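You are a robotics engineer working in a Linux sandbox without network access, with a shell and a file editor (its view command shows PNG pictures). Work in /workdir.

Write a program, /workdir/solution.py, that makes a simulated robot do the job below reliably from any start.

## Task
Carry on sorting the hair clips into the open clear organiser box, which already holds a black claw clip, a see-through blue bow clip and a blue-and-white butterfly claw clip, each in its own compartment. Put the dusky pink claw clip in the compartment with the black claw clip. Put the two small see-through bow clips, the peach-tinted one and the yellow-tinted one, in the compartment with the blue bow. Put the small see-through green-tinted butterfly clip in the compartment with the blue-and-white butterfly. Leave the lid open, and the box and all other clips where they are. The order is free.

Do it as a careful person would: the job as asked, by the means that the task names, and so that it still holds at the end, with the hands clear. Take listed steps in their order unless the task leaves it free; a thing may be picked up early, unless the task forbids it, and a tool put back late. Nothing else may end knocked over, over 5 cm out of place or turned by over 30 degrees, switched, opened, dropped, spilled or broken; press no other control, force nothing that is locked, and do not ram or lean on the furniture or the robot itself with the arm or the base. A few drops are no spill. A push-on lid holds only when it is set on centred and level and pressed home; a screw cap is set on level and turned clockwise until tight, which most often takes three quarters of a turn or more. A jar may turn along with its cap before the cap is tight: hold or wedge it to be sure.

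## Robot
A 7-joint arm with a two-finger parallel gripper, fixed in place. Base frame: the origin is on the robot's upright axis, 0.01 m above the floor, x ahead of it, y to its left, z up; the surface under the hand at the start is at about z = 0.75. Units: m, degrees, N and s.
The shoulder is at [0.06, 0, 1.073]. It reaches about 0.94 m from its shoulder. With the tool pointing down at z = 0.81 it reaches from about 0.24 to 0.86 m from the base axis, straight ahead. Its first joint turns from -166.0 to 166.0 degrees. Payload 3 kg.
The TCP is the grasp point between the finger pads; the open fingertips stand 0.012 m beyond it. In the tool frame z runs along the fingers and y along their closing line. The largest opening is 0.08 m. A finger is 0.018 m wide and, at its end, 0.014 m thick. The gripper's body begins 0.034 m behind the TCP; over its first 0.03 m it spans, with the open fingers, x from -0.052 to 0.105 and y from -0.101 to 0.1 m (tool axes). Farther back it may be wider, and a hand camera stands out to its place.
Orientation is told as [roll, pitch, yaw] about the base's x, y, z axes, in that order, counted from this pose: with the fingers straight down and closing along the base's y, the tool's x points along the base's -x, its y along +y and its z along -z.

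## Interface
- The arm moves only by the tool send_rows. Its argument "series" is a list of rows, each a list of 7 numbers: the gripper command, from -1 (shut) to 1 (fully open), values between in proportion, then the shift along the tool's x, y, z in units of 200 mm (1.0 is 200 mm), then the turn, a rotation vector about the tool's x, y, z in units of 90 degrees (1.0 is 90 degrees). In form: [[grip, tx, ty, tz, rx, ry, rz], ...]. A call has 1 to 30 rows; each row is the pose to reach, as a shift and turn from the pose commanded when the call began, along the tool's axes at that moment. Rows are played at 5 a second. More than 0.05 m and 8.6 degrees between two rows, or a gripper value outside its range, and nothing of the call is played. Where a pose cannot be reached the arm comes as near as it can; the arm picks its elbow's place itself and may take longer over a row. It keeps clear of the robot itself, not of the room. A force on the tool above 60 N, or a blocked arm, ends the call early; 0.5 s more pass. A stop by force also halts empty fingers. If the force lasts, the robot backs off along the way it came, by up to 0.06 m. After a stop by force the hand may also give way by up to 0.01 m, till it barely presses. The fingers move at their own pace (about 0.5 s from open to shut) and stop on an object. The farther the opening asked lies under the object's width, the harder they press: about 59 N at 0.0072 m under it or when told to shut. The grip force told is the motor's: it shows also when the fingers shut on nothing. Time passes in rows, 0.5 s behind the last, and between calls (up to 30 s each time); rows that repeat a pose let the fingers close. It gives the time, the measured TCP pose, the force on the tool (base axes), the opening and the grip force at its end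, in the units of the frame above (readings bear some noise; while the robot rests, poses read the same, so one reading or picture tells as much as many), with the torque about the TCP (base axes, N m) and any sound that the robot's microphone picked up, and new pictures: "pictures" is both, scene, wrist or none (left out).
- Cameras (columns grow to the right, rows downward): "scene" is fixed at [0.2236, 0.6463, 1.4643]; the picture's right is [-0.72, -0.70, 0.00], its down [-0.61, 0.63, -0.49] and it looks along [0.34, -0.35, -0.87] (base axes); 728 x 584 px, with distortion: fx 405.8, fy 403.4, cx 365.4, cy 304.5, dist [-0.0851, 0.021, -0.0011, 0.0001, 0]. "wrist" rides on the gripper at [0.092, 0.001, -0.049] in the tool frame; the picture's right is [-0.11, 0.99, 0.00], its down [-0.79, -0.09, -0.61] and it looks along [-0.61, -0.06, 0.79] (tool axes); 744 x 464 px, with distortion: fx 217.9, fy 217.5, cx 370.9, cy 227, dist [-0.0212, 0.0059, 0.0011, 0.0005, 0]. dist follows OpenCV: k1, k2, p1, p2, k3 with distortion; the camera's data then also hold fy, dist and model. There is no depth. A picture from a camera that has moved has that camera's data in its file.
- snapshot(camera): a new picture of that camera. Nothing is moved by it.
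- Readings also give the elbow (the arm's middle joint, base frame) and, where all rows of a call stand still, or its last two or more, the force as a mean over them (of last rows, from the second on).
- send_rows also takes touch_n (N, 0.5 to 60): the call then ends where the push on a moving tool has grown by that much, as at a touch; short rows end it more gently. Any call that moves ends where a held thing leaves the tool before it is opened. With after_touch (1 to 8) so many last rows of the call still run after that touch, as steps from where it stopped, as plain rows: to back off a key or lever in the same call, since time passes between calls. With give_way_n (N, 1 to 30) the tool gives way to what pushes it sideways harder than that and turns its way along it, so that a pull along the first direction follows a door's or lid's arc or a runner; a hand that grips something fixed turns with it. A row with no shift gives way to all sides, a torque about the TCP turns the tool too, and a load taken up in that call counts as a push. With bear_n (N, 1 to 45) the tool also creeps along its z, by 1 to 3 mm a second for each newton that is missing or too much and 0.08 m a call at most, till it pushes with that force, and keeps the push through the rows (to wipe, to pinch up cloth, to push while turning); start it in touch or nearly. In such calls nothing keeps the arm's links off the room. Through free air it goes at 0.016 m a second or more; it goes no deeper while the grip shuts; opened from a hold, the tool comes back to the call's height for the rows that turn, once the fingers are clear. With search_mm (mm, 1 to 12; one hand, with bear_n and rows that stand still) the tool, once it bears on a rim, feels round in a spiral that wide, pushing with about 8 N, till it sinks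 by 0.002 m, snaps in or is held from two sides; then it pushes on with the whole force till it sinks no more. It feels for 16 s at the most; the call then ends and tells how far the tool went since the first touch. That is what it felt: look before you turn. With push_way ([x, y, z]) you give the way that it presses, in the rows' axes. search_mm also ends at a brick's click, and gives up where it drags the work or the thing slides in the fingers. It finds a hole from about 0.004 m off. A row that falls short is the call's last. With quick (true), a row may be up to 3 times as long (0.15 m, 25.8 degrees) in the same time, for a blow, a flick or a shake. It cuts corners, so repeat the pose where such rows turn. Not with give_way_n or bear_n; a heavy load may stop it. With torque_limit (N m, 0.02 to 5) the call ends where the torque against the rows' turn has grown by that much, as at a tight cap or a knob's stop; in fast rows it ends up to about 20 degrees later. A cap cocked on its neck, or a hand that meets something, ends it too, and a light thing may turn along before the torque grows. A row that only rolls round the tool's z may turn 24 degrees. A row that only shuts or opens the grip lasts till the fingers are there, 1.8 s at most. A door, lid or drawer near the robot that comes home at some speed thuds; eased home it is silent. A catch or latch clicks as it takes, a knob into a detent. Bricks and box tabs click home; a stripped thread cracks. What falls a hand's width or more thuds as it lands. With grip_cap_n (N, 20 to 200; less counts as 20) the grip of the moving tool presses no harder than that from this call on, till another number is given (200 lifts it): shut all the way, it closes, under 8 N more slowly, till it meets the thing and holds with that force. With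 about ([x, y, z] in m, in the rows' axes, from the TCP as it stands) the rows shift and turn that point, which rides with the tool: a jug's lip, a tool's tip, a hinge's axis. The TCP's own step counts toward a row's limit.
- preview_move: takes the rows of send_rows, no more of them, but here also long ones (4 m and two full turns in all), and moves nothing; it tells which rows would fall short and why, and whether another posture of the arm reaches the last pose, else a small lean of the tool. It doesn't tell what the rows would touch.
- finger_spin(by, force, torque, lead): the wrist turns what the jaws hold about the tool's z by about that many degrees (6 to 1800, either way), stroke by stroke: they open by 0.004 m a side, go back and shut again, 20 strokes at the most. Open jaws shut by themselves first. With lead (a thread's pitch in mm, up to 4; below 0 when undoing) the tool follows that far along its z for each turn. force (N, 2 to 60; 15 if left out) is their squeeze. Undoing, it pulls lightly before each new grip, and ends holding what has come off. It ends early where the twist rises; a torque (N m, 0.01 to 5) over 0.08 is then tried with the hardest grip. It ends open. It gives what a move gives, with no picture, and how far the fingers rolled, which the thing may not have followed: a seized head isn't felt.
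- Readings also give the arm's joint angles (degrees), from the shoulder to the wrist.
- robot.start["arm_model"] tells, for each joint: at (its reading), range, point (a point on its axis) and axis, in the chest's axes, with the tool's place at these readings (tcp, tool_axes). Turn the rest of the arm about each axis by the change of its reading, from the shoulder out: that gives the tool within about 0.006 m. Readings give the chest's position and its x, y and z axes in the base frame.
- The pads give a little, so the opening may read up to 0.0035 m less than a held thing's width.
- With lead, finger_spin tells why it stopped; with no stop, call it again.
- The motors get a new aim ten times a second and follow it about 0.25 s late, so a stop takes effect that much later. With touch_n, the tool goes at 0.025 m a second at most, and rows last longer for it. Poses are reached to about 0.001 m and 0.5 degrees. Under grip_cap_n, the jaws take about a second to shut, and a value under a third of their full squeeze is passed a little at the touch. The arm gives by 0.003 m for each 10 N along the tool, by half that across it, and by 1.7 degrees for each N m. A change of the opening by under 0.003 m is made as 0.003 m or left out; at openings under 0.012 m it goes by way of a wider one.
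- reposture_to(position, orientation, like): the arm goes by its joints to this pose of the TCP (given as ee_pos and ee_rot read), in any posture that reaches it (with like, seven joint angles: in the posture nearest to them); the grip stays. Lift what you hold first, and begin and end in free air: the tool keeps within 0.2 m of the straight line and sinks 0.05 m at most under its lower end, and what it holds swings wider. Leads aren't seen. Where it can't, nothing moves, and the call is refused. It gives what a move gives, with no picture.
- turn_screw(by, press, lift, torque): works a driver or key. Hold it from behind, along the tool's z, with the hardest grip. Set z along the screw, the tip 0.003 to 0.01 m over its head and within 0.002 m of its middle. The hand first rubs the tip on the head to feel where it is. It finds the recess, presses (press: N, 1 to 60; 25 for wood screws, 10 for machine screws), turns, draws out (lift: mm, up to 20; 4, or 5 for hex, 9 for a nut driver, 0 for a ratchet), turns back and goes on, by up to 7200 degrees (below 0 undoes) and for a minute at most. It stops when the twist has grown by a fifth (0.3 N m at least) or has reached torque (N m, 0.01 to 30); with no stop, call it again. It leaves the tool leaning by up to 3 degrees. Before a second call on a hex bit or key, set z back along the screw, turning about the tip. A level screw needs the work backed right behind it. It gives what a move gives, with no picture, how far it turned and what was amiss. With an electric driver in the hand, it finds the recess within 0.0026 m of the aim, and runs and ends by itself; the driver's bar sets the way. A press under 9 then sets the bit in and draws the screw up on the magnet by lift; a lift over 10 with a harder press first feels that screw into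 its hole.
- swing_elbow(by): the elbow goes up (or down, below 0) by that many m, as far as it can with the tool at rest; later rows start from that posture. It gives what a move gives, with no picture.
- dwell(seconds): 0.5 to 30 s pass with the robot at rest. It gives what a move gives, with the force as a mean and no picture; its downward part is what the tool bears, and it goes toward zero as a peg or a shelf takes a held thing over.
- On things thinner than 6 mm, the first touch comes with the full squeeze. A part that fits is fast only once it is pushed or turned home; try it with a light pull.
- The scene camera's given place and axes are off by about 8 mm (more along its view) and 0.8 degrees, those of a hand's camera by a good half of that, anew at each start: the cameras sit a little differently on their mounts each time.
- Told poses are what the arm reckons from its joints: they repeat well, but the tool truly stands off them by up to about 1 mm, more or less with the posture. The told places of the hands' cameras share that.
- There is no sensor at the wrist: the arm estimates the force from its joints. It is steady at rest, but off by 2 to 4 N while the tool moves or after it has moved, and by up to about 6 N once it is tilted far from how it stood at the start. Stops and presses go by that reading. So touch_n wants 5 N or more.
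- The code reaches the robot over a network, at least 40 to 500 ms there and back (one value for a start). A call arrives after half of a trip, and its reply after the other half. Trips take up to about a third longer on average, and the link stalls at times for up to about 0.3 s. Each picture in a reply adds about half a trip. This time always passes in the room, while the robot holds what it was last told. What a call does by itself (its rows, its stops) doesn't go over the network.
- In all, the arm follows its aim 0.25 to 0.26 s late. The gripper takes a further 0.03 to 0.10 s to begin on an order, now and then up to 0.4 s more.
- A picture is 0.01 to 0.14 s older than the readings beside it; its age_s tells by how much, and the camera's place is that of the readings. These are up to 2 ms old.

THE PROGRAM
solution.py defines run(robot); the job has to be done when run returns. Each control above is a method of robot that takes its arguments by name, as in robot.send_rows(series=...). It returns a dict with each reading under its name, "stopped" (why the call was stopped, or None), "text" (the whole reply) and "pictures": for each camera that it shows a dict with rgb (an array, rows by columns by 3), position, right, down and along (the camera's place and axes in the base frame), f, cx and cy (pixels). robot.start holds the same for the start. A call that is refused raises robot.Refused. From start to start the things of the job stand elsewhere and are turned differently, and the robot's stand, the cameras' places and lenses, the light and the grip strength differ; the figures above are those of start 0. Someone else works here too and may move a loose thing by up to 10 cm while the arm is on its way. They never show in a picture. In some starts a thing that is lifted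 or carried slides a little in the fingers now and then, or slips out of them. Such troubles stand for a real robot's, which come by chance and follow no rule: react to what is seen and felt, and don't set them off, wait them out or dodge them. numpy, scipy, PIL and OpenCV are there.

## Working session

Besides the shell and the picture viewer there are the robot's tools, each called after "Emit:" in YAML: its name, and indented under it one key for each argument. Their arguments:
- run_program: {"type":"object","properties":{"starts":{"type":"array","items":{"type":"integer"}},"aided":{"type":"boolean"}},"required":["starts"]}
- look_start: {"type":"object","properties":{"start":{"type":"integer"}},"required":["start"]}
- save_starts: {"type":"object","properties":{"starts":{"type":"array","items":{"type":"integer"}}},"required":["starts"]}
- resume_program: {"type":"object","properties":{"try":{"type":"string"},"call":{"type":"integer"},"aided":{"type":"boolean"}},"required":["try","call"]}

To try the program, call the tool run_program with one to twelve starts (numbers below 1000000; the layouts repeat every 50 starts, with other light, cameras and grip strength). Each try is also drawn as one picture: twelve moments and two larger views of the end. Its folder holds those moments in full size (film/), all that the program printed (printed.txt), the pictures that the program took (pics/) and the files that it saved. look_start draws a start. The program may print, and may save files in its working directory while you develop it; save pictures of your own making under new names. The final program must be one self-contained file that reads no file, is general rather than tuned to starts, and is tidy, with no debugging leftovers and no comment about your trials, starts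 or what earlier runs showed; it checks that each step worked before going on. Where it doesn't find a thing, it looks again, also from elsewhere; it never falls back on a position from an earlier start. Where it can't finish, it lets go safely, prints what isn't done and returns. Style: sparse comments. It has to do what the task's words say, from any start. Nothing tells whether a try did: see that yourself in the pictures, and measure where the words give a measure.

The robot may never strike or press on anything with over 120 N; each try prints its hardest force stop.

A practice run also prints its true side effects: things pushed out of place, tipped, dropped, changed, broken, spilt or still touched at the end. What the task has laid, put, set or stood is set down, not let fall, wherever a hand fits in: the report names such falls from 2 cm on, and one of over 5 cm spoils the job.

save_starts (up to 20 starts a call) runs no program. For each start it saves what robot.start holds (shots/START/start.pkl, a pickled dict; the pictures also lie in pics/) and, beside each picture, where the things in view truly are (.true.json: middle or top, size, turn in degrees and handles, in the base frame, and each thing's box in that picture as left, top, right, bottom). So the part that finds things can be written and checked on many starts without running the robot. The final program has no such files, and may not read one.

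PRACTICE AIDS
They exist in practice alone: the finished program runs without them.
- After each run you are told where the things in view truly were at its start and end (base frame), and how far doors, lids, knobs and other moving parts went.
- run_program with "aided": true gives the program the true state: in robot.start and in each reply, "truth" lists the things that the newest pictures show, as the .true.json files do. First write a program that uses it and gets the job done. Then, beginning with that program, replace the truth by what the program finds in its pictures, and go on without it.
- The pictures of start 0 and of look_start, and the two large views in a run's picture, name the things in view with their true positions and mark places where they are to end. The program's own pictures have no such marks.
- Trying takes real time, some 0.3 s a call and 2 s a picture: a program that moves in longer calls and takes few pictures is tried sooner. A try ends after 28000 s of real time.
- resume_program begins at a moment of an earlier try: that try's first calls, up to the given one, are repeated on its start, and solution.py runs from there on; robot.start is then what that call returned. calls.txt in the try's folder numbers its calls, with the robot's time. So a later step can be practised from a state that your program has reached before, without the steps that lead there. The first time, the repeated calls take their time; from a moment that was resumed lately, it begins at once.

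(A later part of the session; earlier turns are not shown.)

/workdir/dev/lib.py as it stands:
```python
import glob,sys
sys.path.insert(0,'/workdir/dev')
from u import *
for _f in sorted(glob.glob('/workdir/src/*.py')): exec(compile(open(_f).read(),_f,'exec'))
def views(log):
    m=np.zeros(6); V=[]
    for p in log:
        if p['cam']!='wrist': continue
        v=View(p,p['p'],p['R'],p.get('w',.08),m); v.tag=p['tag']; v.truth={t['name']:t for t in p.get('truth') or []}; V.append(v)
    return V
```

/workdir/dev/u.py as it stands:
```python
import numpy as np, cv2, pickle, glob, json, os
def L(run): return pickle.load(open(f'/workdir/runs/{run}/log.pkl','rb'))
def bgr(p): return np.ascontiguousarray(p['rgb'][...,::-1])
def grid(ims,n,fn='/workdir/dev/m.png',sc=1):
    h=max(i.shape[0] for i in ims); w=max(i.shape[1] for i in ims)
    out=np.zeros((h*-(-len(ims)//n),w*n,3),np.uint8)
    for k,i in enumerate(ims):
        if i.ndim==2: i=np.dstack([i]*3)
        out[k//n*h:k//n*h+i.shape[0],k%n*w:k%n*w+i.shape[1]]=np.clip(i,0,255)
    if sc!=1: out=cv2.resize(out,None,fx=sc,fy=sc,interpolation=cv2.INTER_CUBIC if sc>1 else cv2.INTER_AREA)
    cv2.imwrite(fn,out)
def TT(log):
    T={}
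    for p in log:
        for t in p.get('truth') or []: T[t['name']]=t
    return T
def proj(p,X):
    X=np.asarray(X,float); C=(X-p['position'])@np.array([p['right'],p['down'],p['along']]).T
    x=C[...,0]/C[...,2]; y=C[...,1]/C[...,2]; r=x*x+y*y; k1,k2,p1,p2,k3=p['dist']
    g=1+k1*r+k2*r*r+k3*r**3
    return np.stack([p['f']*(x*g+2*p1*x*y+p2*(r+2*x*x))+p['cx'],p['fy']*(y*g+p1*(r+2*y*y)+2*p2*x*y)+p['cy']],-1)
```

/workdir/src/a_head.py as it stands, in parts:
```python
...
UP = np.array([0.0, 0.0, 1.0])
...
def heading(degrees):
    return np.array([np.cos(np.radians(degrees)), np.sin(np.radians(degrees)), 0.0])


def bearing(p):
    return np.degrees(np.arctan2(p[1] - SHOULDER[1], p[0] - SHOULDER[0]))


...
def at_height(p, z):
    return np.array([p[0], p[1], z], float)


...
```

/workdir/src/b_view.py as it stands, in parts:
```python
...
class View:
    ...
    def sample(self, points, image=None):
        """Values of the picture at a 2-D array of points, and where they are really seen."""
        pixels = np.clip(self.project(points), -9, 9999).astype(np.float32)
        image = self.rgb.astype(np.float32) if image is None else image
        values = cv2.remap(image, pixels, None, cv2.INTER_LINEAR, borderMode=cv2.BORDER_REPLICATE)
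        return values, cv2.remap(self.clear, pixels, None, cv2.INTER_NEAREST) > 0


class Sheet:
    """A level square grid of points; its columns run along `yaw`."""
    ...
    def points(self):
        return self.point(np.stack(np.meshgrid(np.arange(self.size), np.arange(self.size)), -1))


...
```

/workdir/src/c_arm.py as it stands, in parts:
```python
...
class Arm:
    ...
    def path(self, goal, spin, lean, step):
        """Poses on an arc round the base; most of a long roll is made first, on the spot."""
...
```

Emit:
run_program:
  starts: [0,4,7,12,14,15,18,21,22,25,26,28]
  aided: true

```text
start 0: the program ran to its end; ended at 98 s after 69 calls; force stops 0; side effects: none; picture: runs/012_start0/film.png
truly, at the start (base frame, m): pink claw hair clip middle [0.647, 0.412, 0.756], turned -25.0 degrees; organiser box first compartment top [0.749, 0.305, 0.753], turned -88.0 degrees; peach bow hair clip middle [0.755, 0.561, 0.757], turned -103.0 degrees; organiser box third compartment top [0.752, 0.23, 0.753], turned -88.0 degrees; green butterfly hair clip middle [0.531, 0.542, 0.757], turned -171.0 degrees; organiser box fifth compartment top [0.755, 0.155, 0.753], turned -88.0 degrees; yellow bow hair clip middle [0.715, 0.615, 0.757], turned 143.0 degrees; clear shell hair clip middle [0.601, 0.497, 0.757], turned -66.0 degrees; pink claw hair clip jaw middle [0.648, 0.415, 0.77], turned to -0.0 degrees (shut 0.0, open 52.0)
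truly, at the end (base frame, m): pink claw hair clip middle [0.647, 0.412, 0.756], turned -25.0 degrees; organiser box first compartment top [0.749, 0.305, 0.753], turned -88.0 degrees; peach bow hair clip middle [0.755, 0.561, 0.757], turned -103.0 degrees; organiser box third compartment top [0.752, 0.23, 0.753], turned -88.0 degrees; green butterfly hair clip middle [0.531, 0.542, 0.757], turned -171.0 degrees; yellow bow hair clip middle [0.715, 0.615, 0.757], turned 143.0 degrees; clear shell hair clip middle [0.601, 0.497, 0.757], turned -66.0 degrees; pink claw hair clip jaw middle [0.648, 0.415, 0.77], turned to -0.0 degrees (shut 0.0, open 52.0); black flat hair clip jaw middle [0.612, 0.223, 0.765], turned to -0.0 degrees (shut 0.0, open 26.0); black flat hair clip middle [0.617, 0.218, 0.76], turned -38.0 degrees; pink bear hair clip middle [0.567, 0.197, 0.758], turned -88.0 degrees; pink bear hair clip jaw middle [0.567, 0.197, 0.751], turned to -0.0 degrees (shut 0.0, open 24.0); blue star hair clip middle [0.603, 0.204, 0.757], turned -98.0 degrees; blue star hair clip jaw middle [0.601, 0.205, 0.752], turned to -0.0 degrees (shut 0.0, open 24.0); frosted flat hair clip jaw middle [0.648, 0.208, 0.756], turned to -0.0 degrees (shut 0.0, open 26.0); frosted flat hair clip middle [0.647, 0.2, 0.751], turned -98.0 degrees
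truly, parts that move: pink claw hair clip jaw turns from 0 (shut) to 52 (open) degrees: -0 at the start, -0 to -0 on the way, -0 at the end; frosted flat hair clip jaw turns from 0 (shut) to 26 (open) degrees: -0 at the start, -0 to -0 on the way, -0 at the end; black flat hair clip jaw turns from 0 (shut) to 26 (open) degrees: -0 at the start, -0 to -0 on the way, -0 at the end; pink bear hair clip jaw turns from 0 (shut) to 24 (open) degrees: -0 at the start, -0 to -0 on the way, -0 at the end; cream spotted bow hair clip jaw turns from 0 (shut) to 24 (open) degrees: -0 at the start, -0 to -0 on the way, -0 at the end; lilac flower hair clip jaw turns from 0 (shut) to 24 (open) degrees: -0 at the start, -0 to -0 on the way, -0 at the end; blue star hair clip jaw turns from 0 (shut) to 24 (open) degrees: -0 at the start, -0 to -0 on the way, -0 at the end; pink plush hair clip jaw turns from 0 (shut) to 24 (open) degrees: -0 at the start, -0 to -0 on the way, -0 at the end

start 4: the program ran to its end; ended at 95 s after 69 calls; force stops 0; side effects: none; picture: runs/012_start4/film.png
truly, at the start (base frame, m): pink claw hair clip middle [0.731, 0.358, 0.758], turned -31.0 degrees; organiser box first compartment top [0.76, 0.234, 0.755], turned -80.0 degrees; peach bow hair clip middle [0.647, 0.336, 0.759], turned 176.0 degrees; organiser box third compartment top [0.773, 0.16, 0.755], turned -80.0 degrees; green butterfly hair clip middle [0.738, 0.488, 0.759], turned 5.0 degrees; organiser box fifth compartment top [0.786, 0.086, 0.755], turned -80.0 degrees; yellow bow hair clip middle [0.621, 0.411, 0.759], turned -119.0 degrees
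truly, at the end (base frame, m): pink claw hair clip middle [0.731, 0.358, 0.758], turned -31.0 degrees; organiser box first compartment top [0.76, 0.234, 0.755], turned -80.0 degrees; peach bow hair clip middle [0.647, 0.336, 0.759], turned 176.0 degrees; organiser box third compartment top [0.773, 0.16, 0.755], turned -80.0 degrees; green butterfly hair clip middle [0.738, 0.488, 0.759], turned 5.0 degrees; yellow bow hair clip middle [0.621, 0.411, 0.759], turned -119.0 degrees; yellow bow hair clip jaw middle [0.622, 0.41, 0.753], turned to -0.0 degrees (shut 0.0, open 24.0); clear shell hair clip jaw middle [0.725, 0.429, 0.753], turned to -0.0 degrees (shut 0.0, open 24.0); clear shell hair clip middle [0.727, 0.426, 0.759], turned -63.0 degrees; pink claw hair clip jaw middle [0.732, 0.361, 0.772], turned to -0.0 degrees (shut 0.0, open 52.0); black flat hair clip jaw middle [0.651, 0.191, 0.758], turned to -0.0 degrees (shut 0.0, open 26.0); black flat hair clip middle [0.655, 0.184, 0.753], turned -62.0 degrees; black claw hair clip jaw middle [0.782, 0.238, 0.77], turned to -0.0 degrees (shut 0.0, open 52.0); black claw hair clip middle [0.78, 0.238, 0.761], turned -83.0 degrees; blue bow hair clip middle [0.791, 0.164, 0.763], turned -83.0 degrees; clear organiser box middle [0.773, 0.141, 0.78], turned -80.0 degrees
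truly, parts that move: pink claw hair clip jaw turns from 0 (shut) to 52 (open) degrees: -0 at the start, -0 to -0 on the way, -0 at the end; clear shell hair clip jaw turns from 0 (shut) to 24 (open) degrees: -0 at the start, -0 to -0 on the way, -0 at the end; black flat hair clip jaw turns from 0 (shut) to 26 (open) degrees: -0 at the start, -0 to -0 on the way, -0 at the end; pink bear hair clip jaw turns from 0 (shut) to 24 (open) degrees: -0 at the start, -0 to -0 on the way, -0 at the end; frosted flat hair clip jaw turns from 0 (shut) to 26 (open) degrees: -0 at the start, -0 to -0 on the way, -0 at the end; cream spotted bow hair clip jaw turns from 0 (shut) to 24 (open) degrees: -0 at the start, -0 to -0 on the way, -0 at the end; pink plush hair clip jaw turns from 0 (shut) to 24 (open) degrees: -0 at the start, -0 to -0 on the way, -0 at the end; white plush rabbit hair clip jaw turns from 0 (shut) to 24 (open) degrees: -0 at the start, -0 to -0 on the way, -0 at the end

start 7: the program ran to its end; ended at 119 s after 69 calls; force stops 0; side effects: none; picture: runs/012_start7/film.png
truly, at the start (base frame, m): pink claw hair clip middle [0.622, 0.243, 0.774], turned -24.0 degrees; organiser box first compartment top [0.703, 0.153, 0.771], turned -65.0 degrees; peach bow hair clip middle [0.53, 0.243, 0.774], turned 23.0 degrees; organiser box third compartment top [0.735, 0.085, 0.771], turned -65.0 degrees; green butterfly hair clip middle [0.713, 0.458, 0.774], turned 156.0 degrees; organiser box fifth compartment top [0.766, 0.017, 0.771], turned -65.0 degrees; yellow bow hair clip middle [0.662, 0.365, 0.774], turned -15.0 degrees; clear shell hair clip middle [0.556, 0.308, 0.775], turned -37.0 degrees; tumbler middle [0.419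, 0.741, 0.815], turned -72.0 degrees; lid middle [0.506, 0.811, 0.978], turned -123.0 degrees; pink claw hair clip jaw middle [0.622, 0.246, 0.788], turned to -0.0 degrees (shut 0.0, open 52.0); water bottle middle [0.506, 0.811, 0.874], turned -123.0 degrees
truly, at the end (base frame, m): pink claw hair clip middle [0.622, 0.243, 0.774], turned -24.0 degrees; organiser box first compartment top [0.703, 0.153, 0.771], turned -65.0 degrees; peach bow hair clip middle [0.53, 0.243, 0.774], turned 23.0 degrees; green butterfly hair clip middle [0.713, 0.458, 0.774], turned 156.0 degrees; yellow bow hair clip middle [0.662, 0.365, 0.774], turned -15.0 degrees; yellow bow hair clip jaw middle [0.662, 0.367, 0.769], turned to -0.0 degrees (shut 0.0, open 24.0); pink claw hair clip jaw middle [0.622, 0.246, 0.788], turned to -0.0 degrees (shut 0.0, open 52.0); black claw hair clip jaw middle [0.723, 0.162, 0.785], turned to -0.0 degrees (shut 0.0, open 52.0); black claw hair clip middle [0.721, 0.161, 0.776], turned -68.0 degrees; clear shell hair clip middle [0.556, 0.308, 0.775], turned -37.0 degrees; blue bow hair clip middle [0.751, 0.093, 0.779], turned -68.0 degrees; blue bow hair clip jaw middle [0.752, 0.093, 0.773], turned to -0.0 degrees (shut 0.0, open 24.0); organiser box lid middle [0.837, 0.111, 0.799], turned to 194.0 degrees (shut 0.0, open 194.0); yellow box handle middle [0.815, 0.101, 0.799], turned to 0.3 degrees (shut 0.0, open 90.0); organiser box latch middle [0.896, 0.139, 0.787], turned to 70.0 degrees (shut 0.0, open 100.0); clear organiser box middle [0.74, 0.066, 0.795], turned -65.0 degrees
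truly, parts that move: pink claw hair clip jaw turns from 0 (shut) to 52 (open) degrees: -0 at the start, -0 to -0 on the way, -0 at the end; clear shell hair clip jaw turns from 0 (shut) to 24 (open) degrees: -0 at the start, -0 to -0 on the way, -0 at the end; yellow bow hair clip jaw turns from 0 (shut) to 24 (open) degrees: -0 at the start, -0 to -0 on the way, -0 at the end; black claw hair clip jaw turns from 0 (shut) to 52 (open) degrees: -0 at the start, -0 to -0 on the way, -0 at the end; black flat hair clip jaw turns from 0 (shut) to 26 (open) degrees: -0 at the start, -0 to -0 on the way, -0 at the end; pink plush hair clip jaw turns from 0 (shut) to 24 (open) degrees: -0 at the start, -0 to -0 on the way, -0 at the end; pink flat hair clip jaw turns from 0 (shut) to 26 (open) degrees: -0 at the start, -0 to -0 on the way, -0 at the end; blue flat hair clip jaw turns from 0 (shut) to 26 (open) degrees: -0 at the start, -0 to -0 on the way, -0 at the end

start 12: the program ran to its end; ended at 87 s after 69 calls; force stops 0; side effects: none; picture: runs/012_start12/film.png
truly, at the start (base frame, m): pink claw hair clip middle [0.672, 0.34, 0.757], turned -16.0 degrees; organiser box first compartment top [0.772, 0.239, 0.754], turned -93.0 degrees; peach bow hair clip middle [0.581, 0.409, 0.757], turned 19.0 degrees; green butterfly hair clip middle [0.692, 0.471, 0.757], turned -93.0 degrees; organiser box fifth compartment top [0.765, 0.089, 0.754], turned -93.0 degrees; yellow bow hair clip middle [0.59, 0.351, 0.757], turned 168.0 degrees; white plush rabbit middle [0.58, -0.041, 0.767]; pink plush hair clip jaw middle [0.671, -0.03, 0.784], turned to -0.0 degrees (shut 0.0, open 24.0); pink plush hair clip middle [0.675, -0.029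, 0.78], turned 0.0 degrees; pink flat hair clip jaw middle [0.588, 0.047, 0.762], turned to -0.0 degrees (shut 0.0, open 26.0); pink flat hair clip middle [0.582, 0.043, 0.757], turned -151.0 degrees; blue flat hair clip middle [0.587, 0.033, 0.752], turned -129.0 degrees; blue flat hair clip jaw middle [0.592, 0.039, 0.756], turned to -0.0 degrees (shut 0.0, open 26.0); pink plush middle [0.679, -0.019, 0.764]; silver bow hair clip middle [0.551, 0.101, 0.758], turned -20.0 degrees; cotton bud tub lid middle [0.647, -0.427, 0.836], turned -139.0 degrees
truly, at the end (base frame, m): pink claw hair clip middle [0.672, 0.34, 0.757], turned -16.0 degrees; peach bow hair clip middle [0.581, 0.409, 0.757], turned 19.0 degrees; green butterfly hair clip middle [0.72, 0.542, 0.757], turned -92.0 degrees; yellow bow hair clip middle [0.59, 0.351, 0.757], turned 168.0 degrees; clear shell hair clip middle [0.629, 0.449, 0.758], turned -54.0 degrees; clear shell hair clip jaw middle [0.627, 0.452, 0.751], turned to -0.0 degrees (shut 0.0, open 24.0); pink claw hair clip jaw middle [0.672, 0.343, 0.771], turned to -0.0 degrees (shut 0.0, open 52.0); pink bear hair clip middle [0.563, 0.153, 0.759], turned -91.0 degrees; cream spotted bow hair clip middle [0.535, 0.127, 0.76], turned -1.0 degrees; long pale pink hair clip middle [0.582, 0.133, 0.757], turned -1.0 degrees; silver bow hair clip middle [0.551, 0.101, 0.758], turned -20.0 degrees; clear organiser box middle [0.764, 0.146, 0.778], turned -93.0 degrees; pink flat hair clip jaw middle [0.588, 0.047, 0.762], turned to -0.0 degrees (shut 0.0, open 26.0); pink flat hair clip middle [0.582, 0.043, 0.757], turned -151.0 degrees; blue flat hair clip middle [0.587, 0.033, 0.752], turned -129.0 degrees; tumbler middle [0.564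, 0.831, 0.793], turned -125.0 degrees
truly, parts that move: pink plush hair clip jaw turns from 0 (shut) to 24 (open) degrees: -0 at the start, -0 to -0 on the way, -0 at the end; pink flat hair clip jaw turns from 0 (shut) to 26 (open) degrees: -0 at the start, -0 to -0 on the way, -0 at the end; blue flat hair clip jaw turns from 0 (shut) to 26 (open) degrees: -0 at the start, -0 to -0 on the way, -0 at the end; stapler arm turns from 0 (shut) to 9 (open) degrees: -0 at the start, -0 to -0 on the way, -0 at the end; black flat hair clip jaw turns from 0 (shut) to 26 (open) degrees: -0 at the start, -0 to -0 on the way, -0 at the end; lilac flower hair clip jaw turns from 0 (shut) to 24 (open) degrees: -0 at the start, -0 to -0 on the way, -0 at the end; frosted flat hair clip jaw turns from 0 (shut) to 26 (open) degrees: -0 at the start, -0 to -0 on the way, -0 at the end; blue star hair clip jaw turns from 0 (shut) to 24 (open) degrees: -0 at the start, -0 to -0 on the way, -0 at the end

start 14: the program ran to its end; ended at 107 s after 69 calls; force stops 0; side effects: none; picture: runs/012_start14/film.png
truly, at the start (base frame, m): pink claw hair clip middle [0.644, 0.373, 0.759], turned -34.0 degrees; organiser box first compartment top [0.769, 0.288, 0.756], turned -96.0 degrees; peach bow hair clip middle [0.591, 0.363, 0.759], turned -90.0 degrees; organiser box third compartment top [0.762, 0.213, 0.756], turned -96.0 degrees; green butterfly hair clip middle [0.611, 0.541, 0.759], turned 53.0 degrees; organiser box fifth compartment top [0.755, 0.139, 0.756], turned -96.0 degrees; yellow bow hair clip middle [0.693, 0.591, 0.759], turned 46.0 degrees
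truly, at the end (base frame, m): pink claw hair clip middle [0.644, 0.373, 0.759], turned -34.0 degrees; organiser box first compartment top [0.769, 0.288, 0.756], turned -96.0 degrees; peach bow hair clip middle [0.591, 0.363, 0.759], turned -90.0 degrees; organiser box third compartment top [0.762, 0.213, 0.756], turned -96.0 degrees; green butterfly hair clip middle [0.611, 0.541, 0.759], turned 53.0 degrees; organiser box fifth compartment top [0.755, 0.139, 0.756], turned -96.0 degrees; yellow bow hair clip middle [0.693, 0.591, 0.759], turned 46.0 degrees; clear shell hair clip middle [0.615, 0.467, 0.76], turned -70.0 degrees; clear shell hair clip jaw middle [0.614, 0.47, 0.754], turned to -0.0 degrees (shut 0.0, open 24.0); pink claw hair clip jaw middle [0.645, 0.376, 0.773], turned to -0.0 degrees (shut 0.0, open 52.0); black flat hair clip jaw middle [0.602, 0.203, 0.763], turned to -0.0 degrees (shut 0.0, open 26.0); black flat hair clip middle [0.606, 0.196, 0.76], turned -39.0 degrees; pink bear hair clip middle [0.553, 0.174, 0.761], turned -89.0 degrees; blue star hair clip middle [0.591, 0.18, 0.76], turned -99.0 degrees; long pale pink hair clip middle [0.574, 0.154, 0.759], turned 1.0 degrees; cream spotted bow hair clip jaw middle [0.523, 0.144, 0.755], turned to -0.0 degrees (shut 0.0, open 24.0)
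truly, parts that move: clear shell hair clip jaw turns from 0 (shut) to 24 (open) degrees: -0 at the start, -0 to -0 on the way, -0 at the end; pink claw hair clip jaw turns from 0 (shut) to 52 (open) degrees: -0 at the start, -0 to -0 on the way, -0 at the end; black flat hair clip jaw turns from 0 (shut) to 26 (open) degrees: -0 at the start, -0 to -0 on the way, -0 at the end; blue star hair clip jaw turns from 0 (shut) to 24 (open) degrees: -0 at the start, -0 to -0 on the way, -0 at the end; pink plush hair clip jaw turns from 0 (shut) to 24 (open) degrees: -0 at the start, -0 to -0 on the way, -0 at the end; white plush rabbit hair clip jaw turns from 0 (shut) to 24 (open) degrees: -0 at the start, -0 to -0 on the way, -0 at the end; pink flat hair clip jaw turns from 0 (shut) to 26 (open) degrees: -0 at the start, -0 to -0 on the way, -0 at the end; blue flat hair clip jaw turns from 0 (shut) to 26 (open) degrees: -0 at the start, -0 to -0 on the way, -0 at the end

start 15: the program ran to its end; ended at 99 s after 69 calls; force stops 0; side effects: none; picture: runs/012_start15/film.png
truly, at the start (base frame, m): pink claw hair clip middle [0.454, -0.602, 0.775], turned -114.0 degrees; organiser box first compartment top [0.317, -0.707, 0.772], turned -173.0 degrees; peach bow hair clip middle [0.579, -0.553, 0.775], turned -44.0 degrees; organiser box third compartment top [0.243, -0.715, 0.772], turned -173.0 degrees; green butterfly hair clip middle [0.374, -0.441, 0.775], turned 102.0 degrees; organiser box fifth compartment top [0.168, -0.724, 0.772], turned -173.0 degrees; yellow bow hair clip middle [0.077, -0.45, 0.775], turned -133.0 degrees; cream spotted bow hair clip middle [0.18, -0.494, 0.778], turned -85.0 degrees; pink bear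 hair clip middle [0.214, -0.517, 0.777], turned -173.0 degrees; lilac flower hair clip middle [0.198, -0.568, 0.782], turned -72.0 degrees; silver bow hair clip middle [0.136, -0.51, 0.776], turned -164.0 degrees; long pale pink hair clip middle [0.196, -0.539, 0.775], turned -83.0 degrees; blue star hair clip middle [0.224, -0.553, 0.776], turned 177.0 degrees; pink flat hair clip jaw middle [0.132, -0.569, 0.78], turned to -0.0 degrees (shut 0.0, open 26.0); pink flat hair clip middle [0.129, -0.563, 0.775], turned 111.0 degrees; black flat hair clip jaw middle [0.253, -0.565, 0.778], turned to -0.0 degrees (shut 0.0, open 26.0)
truly, at the end (base frame, m): pink claw hair clip middle [0.454, -0.602, 0.775], turned -114.0 degrees; organiser box first compartment top [0.317, -0.707, 0.772], turned -173.0 degrees; peach bow hair clip middle [0.579, -0.553, 0.775], turned -44.0 degrees; organiser box third compartment top [0.243, -0.715, 0.772], turned -173.0 degrees; green butterfly hair clip middle [0.374, -0.441, 0.775], turned 102.0 degrees; organiser box fifth compartment top [0.168, -0.724, 0.772], turned -173.0 degrees; yellow bow hair clip middle [0.077, -0.45, 0.775], turned -133.0 degrees; clear shell hair clip jaw middle [0.485, -0.545, 0.769], turned to -0.0 degrees (shut 0.0, open 24.0); clear shell hair clip middle [0.482, -0.547, 0.776], turned -144.0 degrees; green butterfly hair clip jaw middle [0.375, -0.441, 0.769], turned to -0.0 degrees (shut 0.0, open 24.0); pink claw hair clip jaw middle [0.457, -0.603, 0.789], turned to -0.0 degrees (shut 0.0, open 52.0); black flat hair clip middle [0.247, -0.57, 0.774], turned -131.0 degrees; frosted flat hair clip jaw middle [0.252, -0.596, 0.774], turned to -0.0 degrees (shut 0.0, open 26.0); pink bear hair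 clip middle [0.214, -0.517, 0.777], turned -173.0 degrees; blue star hair clip middle [0.224, -0.553, 0.776], turned 177.0 degrees; long pale pink hair clip middle [0.196, -0.539, 0.775], turned -83.0 degrees
truly, parts that move: pink flat hair clip jaw turns from 0 (shut) to 26 (open) degrees: -0 at the start, -0 to -0 on the way, -0 at the end; black flat hair clip jaw turns from 0 (shut) to 26 (open) degrees: -0 at the start, -0 to -0 on the way, -0 at the end; pink claw hair clip jaw turns from 0 (shut) to 52 (open) degrees: -0 at the start, -0 to -0 on the way, -0 at the end; frosted flat hair clip jaw turns from 0 (shut) to 26 (open) degrees: -0 at the start, -0 to -0 on the way, -0 at the end; clear shell hair clip jaw turns from 0 (shut) to 24 (open) degrees: -0 at the start, -0 to -0 on the way, -0 at the end; pink bear hair clip jaw turns from 0 (shut) to 24 (open) degrees: -0 at the start, -0 to -0 on the way, -0 at the end; blue star hair clip jaw turns from 0 (shut) to 24 (open) degrees: -0 at the start, -0 to -0 on the way, -0 at the end; white plush rabbit hair clip jaw turns from 0 (shut) to 24 (open) degrees: -0 at the start, -0 to -0 on the way, -0 at the end

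start 18: the program ran to its end; ended at 105 s after 69 calls; force stops 0; side effects: none; picture: runs/012_start18/film.png
truly, at the start (base frame, m): pink claw hair clip middle [0.545, 0.578, 0.774], turned 10.0 degrees; organiser box first compartment top [0.662, 0.516, 0.77], turned -38.0 degrees; peach bow hair clip middle [0.556, 0.323, 0.774], turned 154.0 degrees; organiser box third compartment top [0.721, 0.47, 0.77], turned -38.0 degrees; green butterfly hair clip middle [0.457, 0.744, 0.774], turned 124.0 degrees; organiser box fifth compartment top [0.78, 0.424, 0.77], turned -38.0 degrees; yellow bow hair clip middle [0.338, 0.559, 0.774], turned 64.0 degrees; cream spotted bow hair clip middle [0.612, 0.294, 0.776], turned 43.0 degrees; cream spotted bow hair clip jaw middle [0.608, 0.293, 0.77], turned to -0.0 degrees (shut 0.0, open 24.0); pink bear hair clip middle [0.609, 0.335, 0.775], turned -45.0 degrees; silver bow hair clip middle [0.666, 0.266, 0.774], turned -48.0 degrees; long pale pink hair clip middle [0.638, 0.335, 0.774], turned 45.0 degrees; blue star hair clip middle [0.631, 0.362, 0.774], turned -55.0 degrees; lilac flower hair clip middle [0.66, 0.355, 0.78], turned 56.0 degrees; blue star hair clip jaw middle [0.628, 0.361, 0.769], turned to -0.0 degrees (shut 0.0, open 24.0); black flat hair clip jaw middle [0.623, 0.388, 0.778], turned to -0.0 degrees (shut 0.0, open 26.0)
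truly, at the end (base frame, m): pink claw hair clip middle [0.545, 0.578, 0.774], turned 10.0 degrees; organiser box third compartment top [0.721, 0.47, 0.77], turned -38.0 degrees; green butterfly hair clip middle [0.457, 0.744, 0.774], turned 124.0 degrees; organiser box fifth compartment top [0.78, 0.424, 0.77], turned -38.0 degrees; yellow bow hair clip middle [0.338, 0.559, 0.774], turned 64.0 degrees; pink claw hair clip jaw middle [0.544, 0.581, 0.787], turned to -0.0 degrees (shut 0.0, open 52.0); clear shell hair clip jaw middle [0.459, 0.528, 0.768], turned to -0.0 degrees (shut 0.0, open 24.0); clear shell hair clip middle [0.462, 0.526, 0.774], turned -37.0 degrees; black claw hair clip jaw middle [0.676, 0.534, 0.785], turned to -0.0 degrees (shut 0.0, open 52.0); black claw hair clip middle [0.674, 0.532, 0.776], turned -41.0 degrees; frosted flat hair clip jaw middle [0.6, 0.42, 0.773], turned to -0.0 degrees (shut 0.0, open 26.0); black flat hair clip jaw middle [0.623, 0.388, 0.778], turned to -0.0 degrees (shut 0.0, open 26.0); black flat hair clip middle [0.631, 0.386, 0.775], turned 5.0 degrees; white tissue middle [0.241, 0.894, 0.768], its own corners [[0.149, 0.919, 0.768], [0.273, 0.803, 0.768], [0.334, 0.869, 0.768], [0.21, 0.985, 0.768]], 100% lying open; blue bow hair clip middle [0.732, 0.484, 0.778], turned -41.0 degrees; blue star hair clip middle [0.631, 0.362, 0.774], turned -55.0 degrees
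truly, parts that move: cream spotted bow hair clip jaw turns from 0 (shut) to 24 (open) degrees: -0 at the start, -0 to -0 on the way, -0 at the end; blue star hair clip jaw turns from 0 (shut) to 24 (open) degrees: -0 at the start, -0 to -0 on the way, -0 at the end; black flat hair clip jaw turns from 0 (shut) to 26 (open) degrees: -0 at the start, -0 to -0 on the way, -0 at the end; white plush rabbit hair clip jaw turns from 0 (shut) to 24 (open) degrees: -0 at the start, -0 to -0 on the way, -0 at the end; silver bow hair clip jaw turns from 0 (shut) to 24 (open) degrees: -0 at the start, -0 to -0 on the way, -0 at the end; pink bear hair clip jaw turns from 0 (shut) to 24 (open) degrees: -0 at the start, -0 to -0 on the way, -0 at the end; long pale pink hair clip jaw turns from 0 (shut) to 24 (open) degrees: -0 at the start, -0 to -0 on the way, -0 at the end; yellow bow hair clip jaw turns from 0 (shut) to 24 (open) degrees: -0 at the start, -0 to -0 on the way, -0 at the end

start 21: the program ran to its end; ended at 99 s after 69 calls; force stops 0; side effects: none; picture: runs/012_start21/film.png
truly, at the start (base frame, m): pink claw hair clip middle [0.71, -0.293, 0.764], turned -68.0 degrees; organiser box first compartment top [0.705, -0.424, 0.761], turned -129.0 degrees; peach bow hair clip middle [0.676, -0.248, 0.764], turned -125.0 degrees; organiser box third compartment top [0.658, -0.482, 0.761], turned -129.0 degrees; green butterfly hair clip middle [0.402, -0.328, 0.764], turned 108.0 degrees; organiser box fifth compartment top [0.611, -0.54, 0.761], turned -129.0 degrees; yellow bow hair clip middle [0.646, -0.309, 0.764], turned -74.0 degrees; white plush rabbit middle [0.363, -0.49, 0.775]; silver bow hair clip middle [0.42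, -0.387, 0.765], turned -85.0 degrees; pink plush hair clip jaw middle [0.432, -0.551, 0.792], turned to -0.0 degrees (shut 0.0, open 24.0); cream spotted bow hair clip middle [0.457, -0.348, 0.767], turned -51.0 degrees; pink plush hair clip middle [0.435, -0.554, 0.788], turned -49.0 degrees; pink flat hair clip jaw middle [0.493, -0.442, 0.77], turned to -0.0 degrees (shut 0.0, open 26.0); blue flat hair clip jaw middle [0.485, -0.445, 0.763], turned to -0.0 degrees (shut 0.0, open 26.0); blue flat hair clip middle [0.48, -0.439, 0.759], turned 130.0 degrees; pink flat hair clip middle [0.491, -0.435, 0.764], turned 108.0 degrees
truly, at the end (base frame, m): pink claw hair clip middle [0.71, -0.293, 0.764], turned -68.0 degrees; organiser box first compartment top [0.705, -0.424, 0.761], turned -129.0 degrees; peach bow hair clip middle [0.676, -0.248, 0.764], turned -125.0 degrees; organiser box third compartment top [0.658, -0.482, 0.761], turned -129.0 degrees; organiser box fifth compartment top [0.611, -0.54, 0.761], turned -129.0 degrees; yellow bow hair clip middle [0.646, -0.309, 0.764], turned -74.0 degrees; clear shell hair clip middle [0.78, -0.209, 0.765], turned 172.0 degrees; clear shell hair clip jaw middle [0.783, -0.209, 0.759], turned to -0.0 degrees (shut 0.0, open 24.0); pink claw hair clip jaw middle [0.712, -0.292, 0.778], turned to -0.0 degrees (shut 0.0, open 52.0); yellow bow hair clip jaw middle [0.647, -0.309, 0.759], turned to -0.0 degrees (shut 0.0, open 24.0); pink bear hair clip middle [0.499, -0.349, 0.766], turned -140.0 degrees; frosted flat hair clip jaw middle [0.586, -0.396, 0.763], turned to -0.0 degrees (shut 0.0, open 26.0); cream spotted bow hair clip middle [0.457, -0.348, 0.767], turned -51.0 degrees; black claw hair clip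 jaw middle [0.723, -0.438, 0.775], turned to -0.0 degrees (shut 0.0, open 52.0); black claw hair clip middle [0.721, -0.436, 0.766], turned -132.0 degrees; silver bow hair clip middle [0.42, -0.387, 0.765], turned -85.0 degrees
truly, parts that move: pink plush hair clip jaw turns from 0 (shut) to 24 (open) degrees: -0 at the start, -0 to -0 on the way, -0 at the end; pink flat hair clip jaw turns from 0 (shut) to 26 (open) degrees: -0 at the start, -0 to -0 on the way, -0 at the end; blue flat hair clip jaw turns from 0 (shut) to 26 (open) degrees: -0 at the start, -0 to -0 on the way, -0 at the end; stapler arm turns from 0 (shut) to 9 (open) degrees: -0 at the start, -0 to -0 on the way, -0 at the end; white plush rabbit hair clip jaw turns from 0 (shut) to 24 (open) degrees: -0 at the start, -0 to -0 on the way, -0 at the end; silver bow hair clip jaw turns from 0 (shut) to 24 (open) degrees: -0 at the start, -0 to -0 on the way, -0 at the end; yellow bow hair clip jaw turns from 0 (shut) to 24 (open) degrees: -0 at the start, -0 to -0 on the way, -0 at the end; pink claw hair clip jaw turns from 0 (shut) to 52 (open) degrees: -0 at the start, -0 to -0 on the way, -0 at the end

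start 22: the program ran to its end; ended at 99 s after 69 calls; force stops 0; side effects: none; picture: runs/012_start22/film.png
truly, at the start (base frame, m): pink claw hair clip middle [0.76, -0.196, 0.761], turned -71.0 degrees; organiser box first compartment top [0.781, -0.337, 0.758], turned -139.0 degrees; peach bow hair clip middle [0.698, -0.148, 0.762], turned -143.0 degrees; organiser box third compartment top [0.724, -0.386, 0.758], turned -139.0 degrees; green butterfly hair clip middle [0.949, -0.101, 0.762], turned -49.0 degrees; organiser box fifth compartment top [0.667, -0.435, 0.758], turned -139.0 degrees; yellow bow hair clip middle [0.603, -0.149, 0.762], turned 32.0 degrees; cream spotted bow hair clip middle [0.502, -0.278, 0.764], turned -42.0 degrees; silver bow hair clip middle [0.456, -0.314, 0.762], turned -45.0 degrees; pink bear hair clip middle [0.543, -0.272, 0.763], turned -131.0 degrees; long pale pink hair clip middle [0.545, -0.301, 0.761], turned -41.0 degrees; blue star hair clip middle [0.574, -0.292, 0.762], turned -142.0 degrees; black flat hair clip jaw middle [0.594, -0.286, 0.77], turned to -0.0 degrees (shut 0.0, open 26.0); lilac flower hair clip middle [0.566, -0.321, 0.768], turned -30.0 degrees; blue star hair clip jaw middle [0.573, -0.29, 0.757], turned to -0.0 degrees (shut 0.0, open 24.0); black flat hair clip middle [0.594, -0.293, 0.765], turned -82.0 degrees
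truly, at the end (base frame, m): pink claw hair clip middle [0.76, -0.196, 0.761], turned -71.0 degrees; organiser box first compartment top [0.781, -0.337, 0.758], turned -139.0 degrees; peach bow hair clip middle [0.698, -0.148, 0.762], turned -143.0 degrees; organiser box third compartment top [0.724, -0.386, 0.758], turned -139.0 degrees; green butterfly hair clip middle [0.949, -0.101, 0.762], turned -49.0 degrees; organiser box fifth compartment top [0.667, -0.435, 0.758], turned -139.0 degrees; yellow bow hair clip middle [0.603, -0.149, 0.762], turned 32.0 degrees; clear shell hair clip jaw middle [0.819, -0.126, 0.756], turned to -0.0 degrees (shut 0.0, open 24.0); clear shell hair clip middle [0.818, -0.129, 0.762], turned -104.0 degrees; pink claw hair clip jaw middle [0.762, -0.195, 0.775], turned to -0.0 degrees (shut 0.0, open 52.0); black flat hair clip jaw middle [0.594, -0.286, 0.77], turned to -0.0 degrees (shut 0.0, open 26.0); black flat hair clip middle [0.594, -0.293, 0.765], turned -82.0 degrees; frosted flat hair clip jaw middle [0.64, -0.312, 0.761], turned to -0.0 degrees (shut 0.0, open 26.0); blue star hair clip middle [0.574, -0.292, 0.762], turned -142.0 degrees; pink bear hair clip middle [0.543, -0.272, 0.763], turned -131.0 degrees; black claw hair clip jaw middle [0.796, -0.354, 0.773], turned to -0.0 degrees (shut 0.0, open 52.0)
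truly, parts that move: black flat hair clip jaw turns from 0 (shut) to 26 (open) degrees: -0 at the start, -0 to -0 on the way, -0 at the end; blue star hair clip jaw turns from 0 (shut) to 24 (open) degrees: -0 at the start, -0 to -0 on the way, -0 at the end; pink claw hair clip jaw turns from 0 (shut) to 52 (open) degrees: -0 at the start, -0 to -0 on the way, -0 at the end; yellow bow hair clip jaw turns from 0 (shut) to 24 (open) degrees: -0 at the start, -0 to -0 on the way, -0 at the end; clear shell hair clip jaw turns from 0 (shut) to 24 (open) degrees: -0 at the start, -0 to -0 on the way, -0 at the end; frosted flat hair clip jaw turns from 0 (shut) to 26 (open) degrees: -0 at the start, -0 to -0 on the way, -0 at the end; white plush rabbit hair clip jaw turns from 0 (shut) to 24 (open) degrees: -0 at the start, -0 to -0 on the way, -0 at the end; pink plush hair clip jaw turns from 0 (shut) to 24 (open) degrees: -0 at the start, -0 to -0 on the way, -0 at the end

start 25: the program ran to its end; ended at 100 s after 69 calls; force stops 0; side effects: none; picture: runs/012_start25/film.png
truly, at the start (base frame, m): pink claw hair clip middle [0.655, 0.46, 0.767], turned -16.0 degrees; organiser box first compartment top [0.738, 0.374, 0.764], turned -88.0 degrees; peach bow hair clip middle [0.511, 0.529, 0.768], turned -5.0 degrees; organiser box third compartment top [0.741, 0.299, 0.764], turned -88.0 degrees; green butterfly hair clip middle [0.557, 0.43, 0.768], turned 107.0 degrees; organiser box fifth compartment top [0.744, 0.224, 0.764], turned -88.0 degrees; yellow bow hair clip middle [0.699, 0.632, 0.768], turned 31.0 degrees; cream spotted bow hair clip middle [0.536, 0.224, 0.77], turned 4.0 degrees; pink bear hair clip middle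 [0.56, 0.258, 0.769], turned -85.0 degrees; silver bow hair clip middle [0.53, 0.183, 0.768], turned -1.0 degrees; long pale pink hair clip middle [0.582, 0.239, 0.767], turned 5.0 degrees; blue star hair clip middle [0.599, 0.266, 0.768], turned -95.0 degrees; lilac flower hair clip middle [0.611, 0.241, 0.774], turned 16.0 degrees; black flat hair clip jaw middle [0.612, 0.301, 0.767], turned to -0.0 degrees (shut 0.0, open 26.0); black flat hair clip middle [0.617, 0.294, 0.762], turned -57.0 degrees; pink flat hair clip jaw middle [0.602, 0.173, 0.773], turned to -0.0 degrees (shut 0.0, open 26.0)
truly, at the end (base frame, m): pink claw hair clip middle [0.655, 0.46, 0.767], turned -16.0 degrees; organiser box first compartment top [0.738, 0.374, 0.764], turned -88.0 degrees; peach bow hair clip middle [0.511, 0.529, 0.768], turned -5.0 degrees; green butterfly hair clip middle [0.557, 0.43, 0.768], turned 107.0 degrees; yellow bow hair clip middle [0.699, 0.632, 0.768], turned 31.0 degrees; pink claw hair clip jaw middle [0.655, 0.463, 0.781], turned to -0.0 degrees (shut 0.0, open 52.0); clear shell hair clip middle [0.667, 0.577, 0.768], turned -66.0 degrees; clear shell hair clip jaw middle [0.666, 0.58, 0.762], turned to -0.0 degrees (shut 0.0, open 24.0); black claw hair clip jaw middle [0.76, 0.375, 0.778], turned to -0.0 degrees (shut 0.0, open 52.0); black claw hair clip middle [0.758, 0.375, 0.77], turned -91.0 degrees; clear organiser box middle [0.739, 0.28, 0.789], turned -88.0 degrees; blue butterfly claw hair clip jaw middle [0.759, 0.224, 0.788], turned to -0.0 degrees (shut 0.0, open 52.0); yellow box handle middle [0.821, 0.283, 0.792], turned to 0.3 degrees (shut 0.0, open 90.0)
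truly, parts that move: black flat hair clip jaw turns from 0 (shut) to 26 (open) degrees: -0 at the start, -0 to -0 on the way, -0 at the end; pink flat hair clip jaw turns from 0 (shut) to 26 (open) degrees: -0 at the start, -0 to -0 on the way, -0 at the end; pink claw hair clip jaw turns from 0 (shut) to 52 (open) degrees: -0 at the start, -0 to -0 on the way, -0 at the end; frosted flat hair clip jaw turns from 0 (shut) to 26 (open) degrees: -0 at the start, -0 to -0 on the way, -0 at the end; blue star hair clip jaw turns from 0 (shut) to 24 (open) degrees: -0 at the start, -0 to -0 on the way, -0 at the end; cream spotted bow hair clip jaw turns from 0 (shut) to 24 (open) degrees: -0 at the start, -0 to -0 on the way, -0 at the end; pink plush hair clip jaw turns from 0 (shut) to 24 (open) degrees: -0 at the start, -0 to -0 on the way, -0 at the end; white plush rabbit hair clip jaw turns from 0 (shut) to 24 (open) degrees: -0 at the start, -0 to -0 on the way, -0 at the end

start 26: the program ran to its end; ended at 91 s after 69 calls; force stops 0; side effects: none; picture: runs/012_start26/film.png
truly, at the start (base frame, m): pink claw hair clip middle [0.652, 0.079, 0.772], turned -17.0 degrees; organiser box first compartment top [0.702, -0.009, 0.769], turned -78.0 degrees; peach bow hair clip middle [0.583, 0.258, 0.773], turned 155.0 degrees; organiser box third compartment top [0.718, -0.083, 0.769], turned -78.0 degrees; green butterfly hair clip middle [0.683, 0.182, 0.773], turned -151.0 degrees; organiser box fifth compartment top [0.733, -0.156, 0.769], turned -78.0 degrees; yellow bow hair clip middle [0.696, 0.346, 0.773], turned -29.0 degrees; clear shell hair clip middle [0.601, 0.117, 0.773], turned -124.0 degrees; pink claw hair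 clip jaw middle [0.652, 0.082, 0.786], turned to -0.0 degrees (shut 0.0, open 52.0); tumbler middle [0.501, 0.572, 0.811], turned -91.0 degrees
truly, at the end (base frame, m): pink claw hair clip middle [0.652, 0.079, 0.772], turned -17.0 degrees; organiser box first compartment top [0.702, -0.009, 0.769], turned -78.0 degrees; peach bow hair clip middle [0.583, 0.258, 0.773], turned 155.0 degrees; organiser box third compartment top [0.718, -0.083, 0.769], turned -78.0 degrees; green butterfly hair clip middle [0.683, 0.182, 0.773], turned -151.0 degrees; organiser box fifth compartment top [0.733, -0.156, 0.769], turned -78.0 degrees; yellow bow hair clip middle [0.696, 0.346, 0.773], turned -29.0 degrees; green butterfly hair clip jaw middle [0.683, 0.183, 0.767], turned to -0.0 degrees (shut 0.0, open 24.0); pink claw hair clip jaw middle [0.652, 0.082, 0.786], turned to -0.0 degrees (shut 0.0, open 52.0); black claw hair clip jaw middle [0.724, -0.005, 0.784], turned to -0.0 degrees (shut 0.0, open 52.0); black claw hair clip middle [0.721, -0.005, 0.775], turned -81.0 degrees; clear shell hair clip middle [0.601, 0.117, 0.773], turned -124.0 degrees; organiser box lid middle [0.824, -0.079, 0.798], turned to 194.0 degrees (shut 0.0, open 194.0); yellow box handle middle [0.8, -0.084, 0.797], turned to 0.3 degrees (shut 0.0, open 90.0); yellow bow hair clip jaw middle [0.697, 0.347, 0.767], turned to -0.0 degrees (shut 0.0, open 24.0); blue bow hair clip middle [0.735, -0.078, 0.777], turned -81.0 degrees
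truly, parts that move: pink claw hair clip jaw turns from 0 (shut) to 52 (open) degrees: -0 at the start, -0 to -0 on the way, -0 at the end; yellow bow hair clip jaw turns from 0 (shut) to 24 (open) degrees: -0 at the start, -0 to -0 on the way, -0 at the end; clear shell hair clip jaw turns from 0 (shut) to 24 (open) degrees: -0 at the start, -0 to -0 on the way, -0 at the end; black claw hair clip jaw turns from 0 (shut) to 52 (open) degrees: -0 at the start, -0 to -0 on the way, -0 at the end; black flat hair clip jaw turns from 0 (shut) to 26 (open) degrees: -0 at the start, -0 to -0 on the way, -0 at the end; frosted flat hair clip jaw turns from 0 (shut) to 26 (open) degrees: -0 at the start, -0 to -0 on the way, -0 at the end; pink plush hair clip jaw turns from 0 (shut) to 24 (open) degrees: -0 at the start, -0 to -0 on the way, -0 at the end; white plush rabbit hair clip jaw turns from 0 (shut) to 24 (open) degrees: -0 at the start, -0 to -0 on the way, -0 at the end

start 28: the program ran to its end; ended at 96 s after 69 calls; force stops 0; side effects: none; picture: runs/012_start28/film.png
truly, at the start (base frame, m): pink claw hair clip middle [0.676, 0.119, 0.756], turned -28.0 degrees; organiser box first compartment top [0.77, 0.0, 0.753], turned -104.0 degrees; peach bow hair clip middle [0.537, 0.265, 0.756], turned -133.0 degrees; organiser box third compartment top [0.752, -0.073, 0.753], turned -104.0 degrees; green butterfly hair clip middle [0.768, 0.272, 0.756], turned 107.0 degrees; organiser box fifth compartment top [0.733, -0.145, 0.753], turned -104.0 degrees; yellow bow hair clip middle [0.463, 0.084, 0.756], turned 89.0 degrees; pink bear hair clip middle [0.55, -0.077, 0.758], turned -93.0 degrees; cream spotted bow hair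 clip middle [0.522, -0.107, 0.759], turned -5.0 degrees; cream spotted bow hair clip jaw middle [0.518, -0.105, 0.752], turned to -0.0 degrees (shut 0.0, open 24.0); black flat hair clip jaw middle [0.6, -0.051, 0.761], turned to -0.0 degrees (shut 0.0, open 26.0); blue star hair clip middle [0.587, -0.073, 0.757], turned -103.0 degrees; blue star hair clip jaw middle [0.584, -0.072, 0.752], turned to -0.0 degrees (shut 0.0, open 24.0); black flat hair clip middle [0.603, -0.058, 0.758], turned -43.0 degrees; long pale pink hair clip middle [0.569, -0.098, 0.756], turned -3.0 degrees; pink claw hair clip jaw middle [0.677, 0.122, 0.77], turned to -0.0 degrees (shut 0.0, open 52.0)
truly, at the end (base frame, m): pink claw hair clip middle [0.676, 0.119, 0.756], turned -28.0 degrees; organiser box first compartment top [0.77, 0.0, 0.753], turned -104.0 degrees; peach bow hair clip middle [0.537, 0.265, 0.756], turned -133.0 degrees; organiser box third compartment top [0.752, -0.073, 0.753], turned -104.0 degrees; green butterfly hair clip middle [0.768, 0.272, 0.756], turned 107.0 degrees; organiser box fifth compartment top [0.733, -0.145, 0.753], turned -104.0 degrees; yellow bow hair clip middle [0.463, 0.084, 0.756], turned 89.0 degrees; pink claw hair clip jaw middle [0.677, 0.122, 0.77], turned to -0.0 degrees (shut 0.0, open 52.0); clear shell hair clip middle [0.671, 0.205, 0.757], turned -125.0 degrees; clear shell hair clip jaw middle [0.673, 0.207, 0.751], turned to -0.0 degrees (shut 0.0, open 24.0); black claw hair clip jaw middle [0.792, -0.005, 0.767], turned to -0.0 degrees (shut 0.0, open 52.0); black claw hair clip middle [0.79, -0.005, 0.758], turned -107.0 degrees; blue bow hair clip middle [0.769, -0.076, 0.761], turned -107.0 degrees; clear organiser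 box middle [0.744, -0.09, 0.777], turned -104.0 degrees; yellow box handle middle [0.824, -0.11, 0.781], turned to 0.3 degrees (shut 0.0, open 90.0); black flat hair clip jaw middle [0.6, -0.051, 0.761], turned to -0.0 degrees (shut 0.0, open 26.0)
truly, parts that move: cream spotted bow hair clip jaw turns from 0 (shut) to 24 (open) degrees: -0 at the start, -0 to -0 on the way, -0 at the end; black flat hair clip jaw turns from 0 (shut) to 26 (open) degrees: -0 at the start, -0 to -0 on the way, -0 at the end; blue star hair clip jaw turns from 0 (shut) to 24 (open) degrees: -0 at the start, -0 to -0 on the way, -0 at the end; pink claw hair clip jaw turns from 0 (shut) to 52 (open) degrees: -0 at the start, -0 to -0 on the way, -0 at the end; clear shell hair clip jaw turns from 0 (shut) to 24 (open) degrees: -0 at the start, -0 to -0 on the way, -0 at the end; black claw hair clip jaw turns from 0 (shut) to 52 (open) degrees: -0 at the start, -0 to -0 on the way, -0 at the end; pink flat hair clip jaw turns from 0 (shut) to 26 (open) degrees: -0 at the start, -0 to -0 on the way, -0 at the end; frosted flat hair clip jaw turns from 0 (shut) to 26 (open) degrees: -0 at the start, -0 to -0 on the way, -0 at the end
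```

```bash
cd /workdir && cat >> dev/lib.py <<'EOF'
RUNS=sorted(os.path.basename(d) for d in glob.glob('/workdir/runs/01[12]_*'))
def boxtruth(l):
    T=TT(l); c=np.mean([T[f'organiser box {k} compartment']['top'] for k in('first','third','fifth')],0); yaw=T['organiser box first compartment']['yaw']
    return at_height(c+.01875*heading(yaw),l[0]['touch'][2] if 'touch' in l[0] else c[2]-.003),yaw
EOF
cat > dev/t8.py <<'EOF'
from lib import *
ims=[]
for run in RUNS:
    l=L(run); C,yaw=boxtruth(l); V=[v for v in views(l[:4])]
    v=min(V,key=lambda v:abs(bearing(v.tcp)-bearing(C)))
    zt=TT(l)['clear organiser box']['foot_top_z'][0]
    print(run,'f',v.focal[0],'off %.0f'%(bearing(v.tcp)-bearing(C)),'touch-true %.1f'%((C[2]-zt)*1e3),[np.round((p['p1']-p['p'])*1e3,1).tolist() for p in l if 'p1' in p][:2], np.round(l[0]['R'].T@(l[0]['position']-l[0]['p']),3))
    sh=Sheet(C+.053*UP,.15,.001,yaw); f,seen=v.sample(sh.points()); f=f[50:250]
    g=np.log(f.mean(-1)+8); r=-ndimage.gaussian_filter(g,(4,1.3),order=(0,2))
    ims.append(np.hstack([f[...,::-1]*150/np.median(f),np.dstack([128+r*8000]*3)]))
grid(ims,3)
EOF
cd dev && python3 t8.py
```

```text
011_start13 f 237.5 off -7 touch-true 0.5 [] [ 0.085 -0.003 -0.044]
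011_start19 f 196.2 off 15 touch-true 0.9 [] [ 0.092  0.003 -0.044]
012_start0 f 217.9 off 4 touch-true 0.7 [[0.5, -0.6, -0.2], [0.0, -0.3, -0.0]] [ 0.093 -0.    -0.048]
012_start12 f 339.5 off 5 touch-true 0.4 [[0.3, 0.1, 0.2], [-0.3, -0.2, 0.3]] [ 0.085  0.004 -0.045]
012_start14 f 224.7 off 17 touch-true 0.5 [[0.1, -0.3, 0.3], [0.1, 0.3, 0.4]] [ 0.09   0.001 -0.046]
012_start15 f 272.1 off 1 touch-true 0.5 [[0.4, 0.3, -0.5], [-0.3, 0.4, -0.1]] [ 0.085  0.    -0.044]
012_start18 f 246.7 off -9 touch-true 1.4 [[0.0, 0.0, 1.1], [-0.2, 0.2, 0.2]] [ 0.087  0.005 -0.048]
012_start21 f 239.3 off 17 touch-true 0.4 [[0.1, 0.3, -0.0], [-0.2, -0.1, 0.3]] [ 0.091  0.005 -0.048]
012_start22 f 269.9 off 4 touch-true 1.3 [[-0.4, -0.6, 0.8], [-0.1, 0.2, 0.6]] [ 0.086 -0.001 -0.044]
012_start25 f 263.4 off -16 touch-true 0.0 [[0.1, -1.1, 0.2], [0.0, 0.1, 0.7]] [ 0.092 -0.005 -0.045]
012_start26 f 228.3 off 10 touch-true 1.2 [[0.1, -0.2, 0.0], [-0.3, -0.2, -0.2]] [ 0.093  0.002 -0.045]
012_start28 f 226.8 off -8 touch-true 0.1 [[-0.2, -0.7, 0.5], [-0.1, 0.5, 0.4]] [ 0.085  0.004 -0.045]
012_start4 f 298.6 off 10 touch-true 0.1 [[0.1, -0.4, 0.4], [-0.1, 0.0, -0.3]] [ 0.089 -0.003 -0.046]
012_start7 f 283.9 off -17 touch-true -0.4 [[0.1, -0.2, 0.2], [0.1, -0.1, -0.1]] [ 0.09  -0.005 -0.049]
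```

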